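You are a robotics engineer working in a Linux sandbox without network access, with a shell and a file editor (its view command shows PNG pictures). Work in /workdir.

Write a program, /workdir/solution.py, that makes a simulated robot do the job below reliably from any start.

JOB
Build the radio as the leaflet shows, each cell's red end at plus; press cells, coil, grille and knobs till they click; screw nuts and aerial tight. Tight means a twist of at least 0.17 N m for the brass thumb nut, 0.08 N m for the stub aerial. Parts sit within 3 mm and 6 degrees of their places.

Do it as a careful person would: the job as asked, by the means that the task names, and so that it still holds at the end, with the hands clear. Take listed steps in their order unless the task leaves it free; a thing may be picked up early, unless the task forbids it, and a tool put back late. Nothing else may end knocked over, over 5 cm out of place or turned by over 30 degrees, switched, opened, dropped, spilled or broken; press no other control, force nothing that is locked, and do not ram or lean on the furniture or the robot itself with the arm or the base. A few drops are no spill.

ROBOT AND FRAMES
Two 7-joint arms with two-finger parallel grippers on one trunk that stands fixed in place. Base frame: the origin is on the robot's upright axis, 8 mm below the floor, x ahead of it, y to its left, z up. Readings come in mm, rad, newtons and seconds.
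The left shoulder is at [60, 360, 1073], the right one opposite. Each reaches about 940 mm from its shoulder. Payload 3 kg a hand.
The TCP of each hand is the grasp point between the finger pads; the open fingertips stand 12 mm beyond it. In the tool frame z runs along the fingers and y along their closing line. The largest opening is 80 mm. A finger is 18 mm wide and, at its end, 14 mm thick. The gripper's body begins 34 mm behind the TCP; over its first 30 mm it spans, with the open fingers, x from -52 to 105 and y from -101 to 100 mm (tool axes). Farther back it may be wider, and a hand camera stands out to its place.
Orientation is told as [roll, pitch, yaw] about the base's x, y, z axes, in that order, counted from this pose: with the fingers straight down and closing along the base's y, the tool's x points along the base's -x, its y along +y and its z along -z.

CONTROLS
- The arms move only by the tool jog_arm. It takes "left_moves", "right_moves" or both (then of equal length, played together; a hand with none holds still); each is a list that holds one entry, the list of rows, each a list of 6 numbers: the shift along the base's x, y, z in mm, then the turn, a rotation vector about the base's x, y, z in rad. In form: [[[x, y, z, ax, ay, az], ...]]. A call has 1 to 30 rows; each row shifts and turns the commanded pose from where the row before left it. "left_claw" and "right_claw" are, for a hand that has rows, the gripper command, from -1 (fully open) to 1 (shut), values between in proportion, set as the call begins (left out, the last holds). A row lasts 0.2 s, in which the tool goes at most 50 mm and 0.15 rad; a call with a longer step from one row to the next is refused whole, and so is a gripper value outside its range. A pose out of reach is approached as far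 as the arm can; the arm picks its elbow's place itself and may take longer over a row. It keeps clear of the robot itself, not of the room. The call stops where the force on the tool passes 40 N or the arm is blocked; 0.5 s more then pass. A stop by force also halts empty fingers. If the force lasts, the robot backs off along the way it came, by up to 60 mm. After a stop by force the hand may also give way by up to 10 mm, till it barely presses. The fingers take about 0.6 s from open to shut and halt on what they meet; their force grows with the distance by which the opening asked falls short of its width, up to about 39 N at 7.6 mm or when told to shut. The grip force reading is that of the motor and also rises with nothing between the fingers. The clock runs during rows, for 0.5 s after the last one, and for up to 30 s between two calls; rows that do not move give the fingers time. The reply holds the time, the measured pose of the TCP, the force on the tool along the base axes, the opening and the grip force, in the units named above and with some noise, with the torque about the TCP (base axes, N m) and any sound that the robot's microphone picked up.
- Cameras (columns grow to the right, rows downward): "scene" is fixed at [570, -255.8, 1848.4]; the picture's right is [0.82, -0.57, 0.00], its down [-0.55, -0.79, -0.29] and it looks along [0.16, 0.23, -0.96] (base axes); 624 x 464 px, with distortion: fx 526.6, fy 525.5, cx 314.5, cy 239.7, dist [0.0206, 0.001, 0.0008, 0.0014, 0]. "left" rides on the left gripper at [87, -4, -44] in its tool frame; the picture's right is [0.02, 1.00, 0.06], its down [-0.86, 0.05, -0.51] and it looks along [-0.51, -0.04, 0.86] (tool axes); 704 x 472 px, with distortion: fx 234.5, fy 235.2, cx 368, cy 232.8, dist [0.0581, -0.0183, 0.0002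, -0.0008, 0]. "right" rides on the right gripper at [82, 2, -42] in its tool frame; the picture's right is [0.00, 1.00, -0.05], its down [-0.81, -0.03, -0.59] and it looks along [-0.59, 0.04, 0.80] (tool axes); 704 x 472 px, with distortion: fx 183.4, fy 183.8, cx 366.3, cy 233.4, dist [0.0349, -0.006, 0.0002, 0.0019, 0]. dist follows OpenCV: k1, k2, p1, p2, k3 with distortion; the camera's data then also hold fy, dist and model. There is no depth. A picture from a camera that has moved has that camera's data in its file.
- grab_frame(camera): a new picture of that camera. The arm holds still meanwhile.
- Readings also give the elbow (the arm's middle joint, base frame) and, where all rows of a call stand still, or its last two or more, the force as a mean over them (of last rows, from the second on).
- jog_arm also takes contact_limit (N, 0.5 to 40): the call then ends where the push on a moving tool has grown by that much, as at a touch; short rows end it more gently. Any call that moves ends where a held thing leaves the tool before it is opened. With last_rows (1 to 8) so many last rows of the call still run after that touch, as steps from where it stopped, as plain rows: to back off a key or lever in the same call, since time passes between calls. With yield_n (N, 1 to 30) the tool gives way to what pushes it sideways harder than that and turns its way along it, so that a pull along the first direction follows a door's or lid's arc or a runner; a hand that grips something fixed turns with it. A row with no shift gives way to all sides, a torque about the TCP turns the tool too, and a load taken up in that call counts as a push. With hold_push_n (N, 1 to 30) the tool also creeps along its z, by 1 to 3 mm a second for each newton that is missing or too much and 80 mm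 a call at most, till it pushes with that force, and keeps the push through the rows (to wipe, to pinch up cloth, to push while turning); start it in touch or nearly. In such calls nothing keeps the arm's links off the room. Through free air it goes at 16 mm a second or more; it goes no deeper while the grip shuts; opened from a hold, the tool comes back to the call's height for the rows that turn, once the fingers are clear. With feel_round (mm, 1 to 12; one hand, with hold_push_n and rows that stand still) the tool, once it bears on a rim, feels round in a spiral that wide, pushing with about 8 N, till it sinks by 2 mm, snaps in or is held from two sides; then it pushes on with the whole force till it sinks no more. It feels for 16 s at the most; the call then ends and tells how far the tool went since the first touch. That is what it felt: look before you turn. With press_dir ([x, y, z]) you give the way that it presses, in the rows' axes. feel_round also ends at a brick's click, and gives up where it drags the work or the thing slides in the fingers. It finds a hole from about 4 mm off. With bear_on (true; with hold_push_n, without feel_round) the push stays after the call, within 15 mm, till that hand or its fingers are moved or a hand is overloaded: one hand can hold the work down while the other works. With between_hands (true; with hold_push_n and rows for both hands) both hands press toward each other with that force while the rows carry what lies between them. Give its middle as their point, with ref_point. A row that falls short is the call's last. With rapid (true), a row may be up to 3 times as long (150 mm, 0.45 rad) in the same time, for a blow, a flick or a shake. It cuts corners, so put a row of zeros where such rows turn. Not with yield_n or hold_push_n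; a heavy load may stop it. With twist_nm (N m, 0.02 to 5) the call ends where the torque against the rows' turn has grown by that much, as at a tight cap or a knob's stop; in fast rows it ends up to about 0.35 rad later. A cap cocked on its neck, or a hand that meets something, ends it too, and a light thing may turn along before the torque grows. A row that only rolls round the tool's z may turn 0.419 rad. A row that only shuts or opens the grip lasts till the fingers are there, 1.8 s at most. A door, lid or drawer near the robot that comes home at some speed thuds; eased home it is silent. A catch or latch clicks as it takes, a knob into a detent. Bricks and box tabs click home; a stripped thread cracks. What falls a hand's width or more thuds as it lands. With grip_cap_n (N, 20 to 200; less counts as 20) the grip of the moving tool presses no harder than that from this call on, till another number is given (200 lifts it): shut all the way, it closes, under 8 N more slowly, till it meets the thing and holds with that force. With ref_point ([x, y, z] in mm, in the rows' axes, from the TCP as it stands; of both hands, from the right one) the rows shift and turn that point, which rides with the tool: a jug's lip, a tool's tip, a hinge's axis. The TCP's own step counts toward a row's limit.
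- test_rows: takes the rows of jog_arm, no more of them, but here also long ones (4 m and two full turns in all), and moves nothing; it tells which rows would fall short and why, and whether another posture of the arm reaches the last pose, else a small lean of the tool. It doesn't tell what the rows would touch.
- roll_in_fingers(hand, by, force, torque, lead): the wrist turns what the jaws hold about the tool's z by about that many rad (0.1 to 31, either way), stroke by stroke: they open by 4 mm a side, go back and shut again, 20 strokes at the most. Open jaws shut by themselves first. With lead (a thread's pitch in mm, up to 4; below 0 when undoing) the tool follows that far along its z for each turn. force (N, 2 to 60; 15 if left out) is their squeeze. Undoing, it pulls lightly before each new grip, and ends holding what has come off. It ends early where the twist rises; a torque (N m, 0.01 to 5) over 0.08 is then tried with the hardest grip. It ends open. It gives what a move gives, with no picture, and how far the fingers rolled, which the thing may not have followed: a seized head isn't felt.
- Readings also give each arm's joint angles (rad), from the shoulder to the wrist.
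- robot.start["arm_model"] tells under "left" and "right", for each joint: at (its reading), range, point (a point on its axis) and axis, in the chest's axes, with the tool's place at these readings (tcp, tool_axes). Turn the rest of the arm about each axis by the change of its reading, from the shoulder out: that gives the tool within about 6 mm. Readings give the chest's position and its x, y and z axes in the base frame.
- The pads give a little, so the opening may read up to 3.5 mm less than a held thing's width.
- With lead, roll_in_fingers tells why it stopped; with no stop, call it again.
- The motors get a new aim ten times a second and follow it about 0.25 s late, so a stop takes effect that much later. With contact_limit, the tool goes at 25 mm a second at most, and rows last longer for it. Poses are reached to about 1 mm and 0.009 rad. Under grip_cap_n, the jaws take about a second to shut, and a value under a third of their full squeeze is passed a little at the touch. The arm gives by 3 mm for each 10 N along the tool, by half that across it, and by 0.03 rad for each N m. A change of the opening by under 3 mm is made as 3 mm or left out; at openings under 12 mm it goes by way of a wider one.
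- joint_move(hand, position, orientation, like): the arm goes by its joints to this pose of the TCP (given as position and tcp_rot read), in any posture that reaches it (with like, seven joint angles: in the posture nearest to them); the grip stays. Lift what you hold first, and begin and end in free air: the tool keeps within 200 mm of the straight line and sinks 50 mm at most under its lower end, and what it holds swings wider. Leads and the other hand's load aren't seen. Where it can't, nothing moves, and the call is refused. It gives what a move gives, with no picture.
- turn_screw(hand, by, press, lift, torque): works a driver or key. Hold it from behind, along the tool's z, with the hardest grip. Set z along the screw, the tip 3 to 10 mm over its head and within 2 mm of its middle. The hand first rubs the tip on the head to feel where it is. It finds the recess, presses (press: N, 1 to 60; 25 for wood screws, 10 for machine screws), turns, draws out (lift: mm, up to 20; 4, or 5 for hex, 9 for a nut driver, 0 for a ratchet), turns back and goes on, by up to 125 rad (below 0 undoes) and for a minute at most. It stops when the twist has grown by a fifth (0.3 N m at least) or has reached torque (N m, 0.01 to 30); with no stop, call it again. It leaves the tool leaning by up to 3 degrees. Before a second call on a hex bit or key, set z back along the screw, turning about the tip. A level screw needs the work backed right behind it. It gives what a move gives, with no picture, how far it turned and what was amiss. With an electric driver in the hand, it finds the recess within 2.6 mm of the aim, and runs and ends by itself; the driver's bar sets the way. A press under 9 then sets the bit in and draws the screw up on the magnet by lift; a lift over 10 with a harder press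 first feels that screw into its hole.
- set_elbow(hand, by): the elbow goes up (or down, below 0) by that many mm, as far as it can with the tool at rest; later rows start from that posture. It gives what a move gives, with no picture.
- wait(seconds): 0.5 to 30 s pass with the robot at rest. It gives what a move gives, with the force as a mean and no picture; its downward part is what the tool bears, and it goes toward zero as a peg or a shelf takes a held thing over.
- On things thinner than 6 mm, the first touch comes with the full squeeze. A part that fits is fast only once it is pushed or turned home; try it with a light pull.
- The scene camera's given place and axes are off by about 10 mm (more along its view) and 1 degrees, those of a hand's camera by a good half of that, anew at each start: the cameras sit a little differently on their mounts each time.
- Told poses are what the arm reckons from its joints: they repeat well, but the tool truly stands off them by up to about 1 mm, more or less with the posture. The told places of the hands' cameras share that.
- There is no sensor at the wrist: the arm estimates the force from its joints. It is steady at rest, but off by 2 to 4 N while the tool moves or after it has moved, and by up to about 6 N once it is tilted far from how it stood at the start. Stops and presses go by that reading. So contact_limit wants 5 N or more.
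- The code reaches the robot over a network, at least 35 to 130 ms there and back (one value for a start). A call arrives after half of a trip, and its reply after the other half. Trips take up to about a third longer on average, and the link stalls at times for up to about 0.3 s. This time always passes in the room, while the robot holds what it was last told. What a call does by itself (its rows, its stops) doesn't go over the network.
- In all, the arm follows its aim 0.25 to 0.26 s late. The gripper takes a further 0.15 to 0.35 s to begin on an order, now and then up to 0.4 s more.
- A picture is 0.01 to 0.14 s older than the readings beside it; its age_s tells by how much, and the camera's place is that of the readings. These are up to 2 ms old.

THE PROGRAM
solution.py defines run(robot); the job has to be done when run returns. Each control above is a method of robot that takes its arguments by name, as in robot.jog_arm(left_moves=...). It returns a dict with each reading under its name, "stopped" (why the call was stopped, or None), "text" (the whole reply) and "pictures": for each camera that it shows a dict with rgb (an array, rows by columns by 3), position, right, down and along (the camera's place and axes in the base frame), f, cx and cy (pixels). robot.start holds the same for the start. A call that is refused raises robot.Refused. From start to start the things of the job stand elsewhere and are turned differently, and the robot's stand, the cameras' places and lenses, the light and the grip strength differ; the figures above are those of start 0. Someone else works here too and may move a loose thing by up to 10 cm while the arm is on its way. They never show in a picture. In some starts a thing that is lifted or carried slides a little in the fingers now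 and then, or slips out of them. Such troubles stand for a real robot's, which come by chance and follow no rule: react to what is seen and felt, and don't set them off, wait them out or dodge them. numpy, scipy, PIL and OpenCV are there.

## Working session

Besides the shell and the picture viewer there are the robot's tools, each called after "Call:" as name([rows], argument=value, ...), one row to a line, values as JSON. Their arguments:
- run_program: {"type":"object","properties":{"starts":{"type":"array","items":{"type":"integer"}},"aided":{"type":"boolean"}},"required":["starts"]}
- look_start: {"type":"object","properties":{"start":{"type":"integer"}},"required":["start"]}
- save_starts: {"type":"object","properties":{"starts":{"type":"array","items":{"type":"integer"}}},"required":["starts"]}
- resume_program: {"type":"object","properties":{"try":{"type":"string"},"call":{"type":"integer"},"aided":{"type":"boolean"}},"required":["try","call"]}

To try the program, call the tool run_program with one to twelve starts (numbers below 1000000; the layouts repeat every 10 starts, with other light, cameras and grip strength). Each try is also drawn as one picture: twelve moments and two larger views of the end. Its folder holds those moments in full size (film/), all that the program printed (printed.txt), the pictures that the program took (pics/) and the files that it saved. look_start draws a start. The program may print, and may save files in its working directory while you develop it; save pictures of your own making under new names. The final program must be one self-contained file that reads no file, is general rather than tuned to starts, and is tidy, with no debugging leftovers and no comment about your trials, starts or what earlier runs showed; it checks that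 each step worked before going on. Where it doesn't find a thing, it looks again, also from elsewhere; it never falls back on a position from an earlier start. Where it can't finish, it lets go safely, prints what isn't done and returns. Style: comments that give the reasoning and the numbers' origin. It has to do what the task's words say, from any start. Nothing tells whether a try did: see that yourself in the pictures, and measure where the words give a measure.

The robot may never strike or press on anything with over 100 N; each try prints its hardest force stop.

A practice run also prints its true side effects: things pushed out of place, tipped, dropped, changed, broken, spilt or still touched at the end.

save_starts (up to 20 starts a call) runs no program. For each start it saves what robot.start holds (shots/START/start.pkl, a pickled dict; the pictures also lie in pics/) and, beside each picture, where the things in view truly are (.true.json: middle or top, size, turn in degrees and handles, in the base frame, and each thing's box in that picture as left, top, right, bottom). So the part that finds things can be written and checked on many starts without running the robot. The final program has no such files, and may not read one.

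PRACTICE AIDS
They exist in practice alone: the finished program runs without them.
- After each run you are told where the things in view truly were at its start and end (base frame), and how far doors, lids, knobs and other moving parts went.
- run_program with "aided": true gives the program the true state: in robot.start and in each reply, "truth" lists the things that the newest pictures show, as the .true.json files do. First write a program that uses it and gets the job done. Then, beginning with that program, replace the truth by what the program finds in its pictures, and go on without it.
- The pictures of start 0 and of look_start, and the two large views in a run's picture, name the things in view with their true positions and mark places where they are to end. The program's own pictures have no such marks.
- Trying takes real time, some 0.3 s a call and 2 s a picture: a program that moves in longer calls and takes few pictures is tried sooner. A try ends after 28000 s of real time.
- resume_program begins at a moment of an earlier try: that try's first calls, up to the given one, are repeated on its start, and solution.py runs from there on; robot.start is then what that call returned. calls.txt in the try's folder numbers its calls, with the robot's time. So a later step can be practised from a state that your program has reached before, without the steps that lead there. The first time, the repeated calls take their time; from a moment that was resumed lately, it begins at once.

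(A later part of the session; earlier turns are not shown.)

```bash
cd /workdir && ls && wc -l src/*.py && cat build.sh devrun.py
```

```text
__pycache__
ba0.py
build.sh
cal008.pkl
cal1.py
cal20020.pkl
col008.pkl
col1.py
col2.py
col3.py
det1.py
det2.py
det3.py
devlib.py
devrun.py
ed.py
eng.py
ex1.py
ex2.py
ex3.py
ex4.py
ex5.py
ex6.py
ex_base.py
geo1.py
geo2.py
geo3.py
geo4.py
lay.py
lay2.py
mont.py
pics
plan_view.py
runs
shots
show.py
solution.py
src
src_ctx3
start0
t.py
v
  213 src/p1_geom.py
   94 src/p2_models.py
  473 src/p3_vision.py
  163 src/p4_motion.py
  163 src/p5_bench.py
  279 src/p6_hands.py
  233 src/p7_job.py
  218 src/p8_build.py
 1836 total
#!/bin/bash
# build.sh [extra files]: concatenates the sources into solution.py
cd /workdir; cat src/p*.py "$@" > solution.py; python3 -m py_compile solution.py


# ---- dev only
import pickle, json, os, time, traceback
def extra(r): return ' | '.join(l for l in r['text'].split('\n') if l.strip() and not re.match(r'(left_|right_|chest|left j|right j|time)',l))
def brief(r,h):
    return '%s %s rpy %s F %s op %s g %s %s'%(r['time'],r[h+'_position'],r[h+'_tcp_rot'],r[h+'_wrist_force'],r[h+'_opening'],r[h+'_grip_force'],extra(r)[:260])
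_call=Arms.call; NCALL=[0]; LOG=open('log.txt','w')
def _logged(self,control,**a):
    r=_call(self,control,**a); NCALL[0]+=1
    h=a.get('hand') or a.get('camera') or ('left' if 'left_moves' in a else 'right')
    rows=a.get(h+'_moves'); o={k:(round(v,2) if isinstance(v,float) else v) for k,v in a.items() if not k.endswith('_moves') and k not in('press_dir','hand','camera')}
    LOG.write('%d %s %s %s %s -> %s\n'%(NCALL[0],control[:4],h,'%dr %s'%(len(rows[0]),np.round(np.sum(rows[0],0),2).tolist()) if rows else '',o or '',brief(r,h) if control!='grab_frame' and 'time' in r else '')); LOG.flush()
    return r
Arms.call=_logged
_print=print
def note(*a): _print('   # [%d]'%NCALL[0],*a,file=LOG); LOG.flush()
def print(*a,**k):
    _print('[%d]'%NCALL[0],*[str(x)[:170] for x in a],**k); note('!!',*a)
_look=Bench.look
def _look2(self,hand):
    v=_look(self,hand)
    pickle.dump(dict(tool=v.tool,opening=self.arms.opening(hand),hand=hand,mount=v.lens.mount,colour=v.lens.bench_colour,level=self.level,bias=v.lens.bias,things=[(t.kind,t.pose,t.fitted,isinstance(t.carrier,functools.partial)) for t in self.things]),open('view%04d.pkl'%NCALL[0],'wb'))
    return v
Bench.look=_look2
def snap(B):
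    b=B.bench
    pickle.dump(dict(n=NCALL[0],aim=B.arms.aim,lenses={h:(l.mount,l.bench_colour,l.bias) for h,l in B.arms.lenses.items()},level=b.level,clutter=b.clutter,bare=b.bare,things=[(t.kind,t.pose,t.fitted) for t in b.things],todo=[tuple(s) for s in B.todo]),open('snap%04d.pkl'%NCALL[0],'wb'))
def restore(B,d):
    b=B.bench; NCALL[0]=d['n']; B.arms.aim=d['aim']; b.level=d['level']; b.clutter=d['clutter']; b.bare=d['bare']
    b.ground=Ground([],*WORK_AREA,b.level,5); B.todo=list(STEPS[len(STEPS)-len(d['todo']):])
    for h,(m,c,z) in d['lenses'].items(): L=B.arms.lenses[h]; L.mount=m; L.bench_colour=c; L.bias=z
    for k,p,f in d['things']:
        t=Thing(k,p); b.things.append(t)
        if f: t.fitted=True; t.put(p,B.on_radio)
R=lambda x,n=1: np.round(x,n).tolist()
def _wrap(cls,name,before=None,after=None):
    f=getattr(cls,name)
    def g(self,*a,**k):
        m=before(self,*a,**k) if before else None
        r=f(self,*a,**k)
        if after: after(self,m,r,*a,**k)
        return r
    setattr(cls,name,g)
LAST={}
_fm=fit_model
def fit_model(*a,**k):
    r=_fm(*a,**k); LAST['s']=(LAST.get('s',[])+[round(r[1],2)])[-3:]; return r
_ex=examine
def examine(*a,**k):
    r=_ex(*a,**k); LAST['q']=(R(r[0][:3,3]-a[2][:3,3]),round(r[1],2)); return r
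_cal=calibrate
def calibrate(*a):
    r=_cal(*a); LAST['c']=round(r[2],2); return r
_wrap(Bench,'refit',None,lambda s,m,r,v,t,reach: note('refit',t.kind,*LAST['q']))
_wrap(Bench,'review',None,lambda s,m,r,v: note('REVIEW missing',s.missing(),[(t.kind,*R(t.place[:2],0)) for t in s.things if not t.fitted]))
_wrap(Builder,'learn_lens',None,lambda s,m,r,h,*a: note('calibrated',h,R(s.arms.lenses[h].mount[:3,3]),R(r[0][:3,3]),LAST['c']))
_wrap(Builder,'check_hold',lambda s,h,v:s.held[h].pose,lambda s,m,r,h,v: note('hold',R((inv(v.tool)@s.held[h].pose-inv(v.tool)@m)[:3,3]),R(turn_between(m,s.held[h].pose),3),LAST['s']))
_wrap(Builder,'measure_radio',lambda s,*a:s.back.pose,lambda s,m,r,*a: note('radio',R(s.back.place-m[:3,3]),LAST['s'][-1]))
_wrap(Builder,'measure_seated',None,lambda s,m,r,v,t,seat,h: note('seated',t.kind,R((inv(s.back.pose@seat)@t.pose)[:3,3]),LAST['s'][-1]))
_wrap(Builder,'take',lambda s,t,g: note('take',t.kind,g.hand,R(t.place,0)),lambda s,m,r,t,g: note('took',g.width,s.arms.opening(g.hand)))
_wrap(Builder,'shift',lambda s,t,*a: note('SHIFT',t.kind,R(t.place,0)),lambda s,m,r,t,*a: note('shifted to',R(t.place,0)))
_wrap(Builder,'clear_the_way',None,lambda s,m,r,t,*a: note('GOAL',t.kind,R(t.place,0),'->',R(r[:3,3],0)))
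_wrap(Builder,'fit',lambda s,st:(snap(s),note('STEP',st.kind,'cpu',round(time.process_time()))))
_wrap(Builder,'place_radio',lambda s:snap(s))
_wrap(Builder,'height_over',None,lambda s,m,r,t,seat: LAST.get('h')!=round(r,1) and (LAST.update(h=round(r,1)),note('height',t.kind,R((inv(s.back.pose@seat)@t.pose)[:3,3]))))
_wrap(Builder,'insert',lambda s,*a:LAST.update(n=NCALL[0]),lambda s,m,r,st,*a: note('INSERTED',st.kind,'calls',NCALL[0]-LAST['n']))
def resume(path):
    def build(self):
        restore(self,pickle.load(open(path,'rb')))
        if len(self.todo)==len(STEPS): self.attempt(lambda _: self.place_radio())
        while self.todo:
            self.attempt(lambda _: self.fit(self.todo[0])); self.todo.pop(0)
    Builder.build=build
```

```bash
cd /workdir && cat src/p1_geom.py src/p2_models.py
```

```text
import collections
import functools
import itertools
import re

import cv2
import numpy as np
from scipy.spatial.transform import Rotation

# ---------------------------------------------------------------- frames
# Lengths are in mm, angles in rad, forces in N. A pose is a 4 x 4 matrix.

UP = np.array([0.0, 0.0, 1.0])


def frame(xyz=(0, 0, 0), turn=(0, 0, 0)):
    """The pose at xyz, turned by a rotation vector."""
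    pose = np.eye(4)
    pose[:3, :3] = cv2.Rodrigues(np.array(turn, float))[0]
    pose[:3, 3] = xyz
    return pose


def flat(x, y, z, yaw=0.0):
    """A level pose."""
    return frame((x, y, z), (0, 0, yaw))


def inv(pose):
    back = np.eye(4)
    back[:3, :3] = pose[:3, :3].T
    back[:3, 3] = -pose[:3, :3].T @ pose[:3, 3]
    return back


def apply(pose, points):
    return np.asarray(points, float) @ pose[:3, :3].T + pose[:3, 3]


def raised(pose, height):
    return frame((0, 0, height)) @ pose


def yaw_of(pose):
    return float(np.arctan2(pose[1, 0], pose[0, 0]))


def tilt_of(pose):
    return float(np.arccos(np.clip(pose[2, 2], -1, 1)))


def turn_between(start, end):
    """The rotation vector, in base axes, that takes one pose's axes to the other's."""
    return Rotation.from_matrix(end[:3, :3] @ start[:3, :3].T).as_rotvec()


def wrap(angle, period=2 * np.pi):
    return (angle + period / 2) % period - period / 2


def length(vectors):
    return np.linalg.norm(vectors, axis=-1)


def unit(vectors):
    return vectors / (length(vectors)[..., None] + 1e-12)


def spaced(low, high, step):
    """Middles of equal pieces, each about a step long."""
    count = max(1, int(round((high - low) / step)))
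    return low + (np.arange(count) + 0.5) * (high - low) / count


# ---------------------------------------------------------------- solids


class Solid:
    """A box, or a round body about its z, with its foot on z = 0 of its own frame.

    size is the half width along x and y; a round body's size is its radius at foot and top.
    paint names the colour of side and top. edges tells which edges show well in pictures:
    t the top ones, s the upright ones or a round body's outline, f those at the foot, and
    n only the near half of the top (a hole, whose far wall blurs its rim).
    """

    def __init__(self, pose, size, height, is_round, paint, edges):
        self.pose, self.back = pose, inv(pose)
        self.size, self.height = np.array(size, float), float(height)
        self.is_round, self.edges = is_round, edges
        self.paint = paint if isinstance(paint, tuple) else (paint, paint)
        self.middle = apply(pose, (0, 0, height / 2))
        self.radius = np.hypot(max(size) if is_round else np.hypot(*size), height / 2)

    def rim(self, level, step):
        """Points round the foot (level 0) or top (level 1), with their outward directions."""
        if self.is_round:
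            radius = self.size[0] + level * (self.size[1] - self.size[0])
            angles = spaced(0, 2 * np.pi, min(0.6, step / radius))
            outward = np.c_[np.cos(angles), np.sin(angles), 0 * angles]
            return outward * radius + UP * level * self.height, outward
        points, outward = [], []
        for axis, sign in itertools.product((0, 1), (-1, 1)):
            # Blur rounds off the corners, so the last 0.8 mm of an edge is left out.
            reach = max(self.size[1 - axis] - 0.8, 0.01)
            along = spaced(-reach, reach, step)
            normal = np.eye(3)[axis] * sign
            points.append(normal * self.size[axis] + np.outer(along, np.eye(3)[1 - axis]))
            outward.append(np.tile(normal, (len(along), 1)))
        return np.vstack(points) + UP * level * self.height, np.vstack(outward)

    def edge_points(self, eye, step):
        """Points on the edges as seen from eye, and the edges' directions there."""
        eye = apply(self.back, eye)
        points, ways = [np.zeros((0, 3))], [np.zeros((0, 3))]
        for code, level in (("t", 1), ("f", 0), ("n", 1)):
            if code in self.edges:
                rim, outward = self.rim(level, step)
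                keep = np.sum((eye - rim) * outward, 1) > (-5 if code == "n" else -np.inf)
                points.append(rim[keep])
                ways.append(np.cross(UP, outward[keep]))
        if "s" in self.edges:
            levels = spaced(0.08, 0.92, step / self.height)[:, None]
            for foot, top in self.upright_edges(eye):
                points.append(foot + levels * (top - foot))
                ways.append(np.tile(unit(top - foot), (len(levels), 1)))
        return apply(self.pose, np.vstack(points)), np.vstack(ways) @ self.pose[:3, :3].T

    def upright_edges(self, eye):
        lift = UP * self.height
        if not self.is_round:
            feet = [np.r_[self.size * signs, 0] for signs in itertools.product((-1, 1), repeat=2)]
            return [(foot, foot + lift) for foot in feet]
        # The outline of a cone runs where the view grazes it.
        widening = (self.size[1] - self.size[0]) / self.height
        graze = (self.size[0] + widening * eye[2]) / (np.hypot(eye[0], eye[1]) + 1e-9)
        if abs(graze) >= 1:
            return []
        angles = np.arctan2(eye[1], eye[0]) + np.arccos(graze) * np.array([-1, 1])
        outward = np.c_[np.cos(angles), np.sin(angles), 0 * angles]
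        return [(way * self.size[0], way * self.size[1] + lift) for way in outward]

    def face_points(self, step):
        """Points spread over the faces, their outward directions, and whether they lie on the top."""
        wide = (max(self.size),) * 2 if self.is_round else self.size
        grid = np.array([(x, y, 0) for x in spaced(-wide[0], wide[0], step)
                         for y in spaced(-wide[1], wide[1], step)])
        foot, top = (grid[length(grid) < radius] if self.is_round else grid for radius in self.size)
        faces = [(top + UP * self.height, 0 * top + UP)]
        if self.height > 0.5:
            faces += [(foot, 0 * foot - UP)]
        if self.height > 2:
            faces += [self.rim(level, step) for level in spaced(0, 1, step / self.height)]
        points, outward = (np.vstack(column) for column in zip(*faces))
        return apply(self.pose, points), outward @ self.pose[:3, :3].T, np.arange(len(points)) < len(top)

    def blocks(self, eye, points, margin=-0.2):
        """Whether the solid, grown by margin, stands between eye and each point."""
        start = apply(self.back, eye) - UP * self.height / 2
        way = (points - eye) @ self.pose[:3, :3] + 1e-9
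        half = np.r_[self.size, self.height / 2] + margin
        if self.is_round:
            half[:2] = self.size.min() + margin
        if half.min() <= 0:
            return np.zeros(len(points), bool)
        first, second = (-half - start) / way, (half - start) / way
        enter, leave = np.minimum(first, second), np.maximum(first, second)
        if self.is_round:
            square = np.sum(way[:, :2] ** 2, 1)
            nearest = -(way[:, :2] @ start[:2]) / square
            room = nearest ** 2 - (start[:2] @ start[:2] - half[0] ** 2) / square
            chord = np.where(room > 0, np.sqrt(np.abs(room)), -1.0)
            enter[:, :2], leave[:, :2] = (nearest - chord)[:, None], (nearest + chord)[:, None]
        return np.maximum(enter.max(1), 0) < np.minimum(leave.min(1), 1)

    def distance(self, points):
        """How far each point lies outside the solid (below 0: inside)."""
        local = apply(self.back, points)
        upward = np.abs(local[:, 2] - self.height / 2) - self.height / 2
        if self.is_round:
            beyond = np.c_[length(local[:, :2]) - self.size.max(), upward]
        else:
            beyond = np.c_[np.abs(local[:, :2]) - self.size, upward]
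        return length(np.maximum(beyond, 0)) + np.minimum(beyond.max(1), 0)


def box(x, y, wide, deep, foot, top, paint=None, edges=""):
    return Solid(frame((x, y, foot)), (wide / 2, deep / 2), top - foot, False, paint, edges)


def disc(x, y, diameter, foot, top, paint=None, edges=""):
    """An upright round body; with two diameters (foot, top) it is a cone."""
    radii = np.ones(2) * diameter / 2
    return Solid(frame((x, y, foot)), radii, top - foot, True, paint, edges)


def rod(start, end, diameter, paint=None, edges=""):
    """A round body that lies along the x axis."""
    pose = frame((start, 0, 0), (0, np.pi / 2, 0))
    return Solid(pose, (diameter / 2,) * 2, end - start, True, paint, edges)


def hidden(solids, eye, points, margin=-0.2):
    """Whether any of the solids hides each point from eye."""
    covered = np.zeros(len(points), bool)
    sight = unit(points - eye)
    for solid in solids:
        toward = solid.middle - eye
        passing = toward @ toward - (sight @ toward) ** 2
        near = np.flatnonzero(~covered & (passing < (solid.radius + abs(margin) * 2) ** 2))
        if len(near):
            covered[near] = solid.blocks(eye, points[near], margin)
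    return covered


# ---------------------------------------------------------------- the parts
# Shapes were measured from close pictures, to about 0.2 mm. Each part's frame has its origin
# in the middle of its underside (cell and coil: on the axis). The shells' x runs along the
# long side from the speaker to the choke, their y toward the coil.

POSTS = ((-102, -52), (102, 52))
SHAFTS = {"blue board": (12, -36), "green board": (78, -36)}
PEG_SPAN = {"blue board": 17, "green board": 22}
CELL_ROWS = (43, 8)
CELL_X, COIL_AT, SPEAKER_AT, CHOKE_AT, AERIAL_AT = 20, (-62, 50), (-62, 0), (90, 12), (-100, 50)
FLOOR, RIM, FACE = 4.0, 15.0, 28.4  # back shell's floor and rim; front shell's face over its edge


def back_shell():
    solids = [box(0, 0, 240, 140, 0, FLOOR, "brown")]
    solids += [box(0, y, 240, 3.6, FLOOR, RIM, "brown", "t") for y in (-68.2, 68.2)]
    solids += [box(x, 0, 3.6, 133, FLOOR, RIM, "brown", "t") for x in (-118.2, 118.2)]
    for post in POSTS:
        solids += [disc(*post, 12, FLOOR, 41, "brown", "s"), disc(*post, 5.8, 41, 57, None, "s")]
    for name, (x, y) in SHAFTS.items():
        solids += [box(x, y, 51.8, 35.8, FLOOR, 7, (None, name.split()[0]), "t")]
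        solids += [disc(x + side * PEG_SPAN[name], y + 12, 4, 7, 15, None, "s") for side in (-1, 1)]
    corners = list(itertools.product((-1, 1), repeat=2))
    for y in CELL_ROWS:
        solids += [box(CELL_X, y, 29, 13, FLOOR, FLOOR + 0.3, None, "t")]  # the minus and plus label
        solids += [box(CELL_X + side * 34.4, y, 2.2, 10, FLOOR, 23.7, None, "t") for side in (-1, 1)]
        solids += [box(CELL_X + a * 19.5, y + b * 10.9, 6, 3, FLOOR, 20, None, "t") for a, b in corners]
    x, y = COIL_AT
    solids += [box(x + side * 27.9, y, 2.2, 10, FLOOR, 22.2, None, "t") for side in (-1, 1)]
    solids += [box(x + a * 15.6, y + b * 9.9, 6, 3, FLOOR, 19, None, "t") for a, b in corners]
    solids += [disc(*SPEAKER_AT, 35.5, FLOOR, 16.3, None, "s"), disc(*SPEAKER_AT, 29.7, 16.3, 16.4, None, "t")]
    solids += [box(*CHOKE_AT, 35.3, 31.2, FLOOR, 10.7, None, "t"), box(*CHOKE_AT, 30.2, 26.1, 10.7, 10.8, None, "t")]
    return solids


def front_shell():
    solids = [box(0, 0, 240, 140, 0, FACE, (None, "pale"), "tsf"),
              box(20, 20, 94, 24, FACE, 43.4), box(20, 20, 90, 20, 43.4, 43.5, None, "t")]  # the dial and its scale
    holes = [(*SPEAKER_AT, 46.7)] + [(*at, 7.3) for at in POSTS] + [(*at, 9.3) for at in SHAFTS.values()]
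    solids += [disc(x, y, width, FACE, FACE + 0.1, None, "n") for x, y, width in holes]
    return solids + [disc(*AERIAL_AT, 18.2, FACE, 29.4, None, "t"), disc(*AERIAL_AT, 5, 29.4, 38, None, "s")]


def board(name):
    return [box(0, 0, 56, 40, 0, 1.6, name.split()[0], "t"), box(0, 0, 17.8, 17.8, 1.6, 21.2, None, "ts"),
            disc(0, 0, 8.5, 21.2, 24), disc(0, 0, 6, 24, 50, None, "s"),
            disc(20, -11, 8, 1.6, 9, None, "ts"), box(-19.5, -12.3, 10.5, 7, 1.6, 4.3, None, "t")] + [
                disc(side * PEG_SPAN[name], 12, 5.1, 1.6, 1.7, None, "n") for side in (-1, 1)]


MODELS = {
    "back": back_shell(),
    "front": front_shell(),
    "coil": [rod(-19, 19, 15.5, "copper", "s"), rod(-26, -19, 10, None, "sf"), rod(19, 26, 10, None, "st")],
    "cell": [rod(-31.9, 21.5, 17.9, "purple", "sf"), rod(21.5, 31.2, 17.7, "red", "stf")],
    "choke": [box(0, 0, 27.5, 23.5, 0, 22.8, ("black", None), "tsf"), box(0, 0, 17, 23, 22.8, 25.8, (None, "red"), "t")],
    "speaker": [disc(0, 0, 27, 0, 19.4, "black", "sf"), disc(0, 0, 56, 19.4, 28.7, None, "tsf"),
                disc(0, 0, 50.4, 28.7, 28.8, "black", "t")],
    "blue board": board("blue board"),
    "green board": board("green board"),
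    "nut": [disc(0, 0, 14, 0, 4), disc(0, 0, 24.6, 4, 14.6, "brass", "tsf"), disc(0, 0, 6.3, 14.6, 14.7, None, "t")],
    "grille": [disc(0, 0, 45, 0, 5.6), disc(0, 0, 55.4, 5.6, 14.4, "black", "tsf")],
    "red knob": [disc(0, 0, (24.5, 20.4), 0, 17.6, "red", "tsf")],
    "white knob": [disc(0, 0, (32.4, 28.2), 0, 17.6, (None, "pale"), "tsf")],
    "aerial": [disc(0, 0, 22.8, 0, 15.3, None, "tsf"), disc(0, 0, (22, 13), 15.3, 18.5),
               disc(0, 0, 11.3, 18.5, 63, "black", "sf"), disc(0, 0, 12.6, 63, 69, "black", "ts")],
}
REST = {"coil": 7.5, "cell": 8.5}  # the two rods, and the height of their axes over the bench
FLIPPED = ("front", "blue board", "green board")  # these look much alike when turned half round
# One simple body round each part, for planning.
OUTLINES = {
    "back": box(0, 0, 240, 140, 0, 57), "front": box(0, 0, 240, 140, 0, 44),
    "coil": box(0, 0, 52, 15.5, -7.5, 7.5), "cell": box(0, 0, 65, 18, -8.5, 8.5), "choke": box(0, 0, 28, 24, 0, 27),
    "blue board": box(0, 0, 56, 40, 0, 50), "green board": box(0, 0, 56, 40, 0, 50),
    "speaker": disc(0, 0, 56, 0, 29), "grille": disc(0, 0, 56, 0, 16), "nut": disc(0, 0, 25, 0, 15),
    "red knob": disc(0, 0, 24.5, 0, 18), "white knob": disc(0, 0, 32.4, 0, 18), "aerial": disc(0, 0, 23, 0, 70),
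}


@functools.cache
def gripper(opening):
    """The hand in the tool frame: its body, then the fingers, which slant outward over the pads."""
    solids = [box(0, 0, 40, 202, -50, -34), box(0, 0, 60, 202, -105, -50), box(-37, 0, 33, 32, -84, -44)]
    for side in (-1, 1):
        solids += [box(0, side * (opening / 2 + (inner + outer) / 2), 18, outer - inner, *span)
                   for inner, outer, span in ((0, 14.5, (-6, 12)), (3, 20, (-14, -6)), (7, 26.5, (-34, -14)))]
    return solids


def whole_hand(opening):
    """The same with camera and wrist, which the camera itself never sees."""
    return [box(96, 0, 40, 40, -85, -45), disc(0, 0, 100, -260, -105)] + gripper(round(opening))
```

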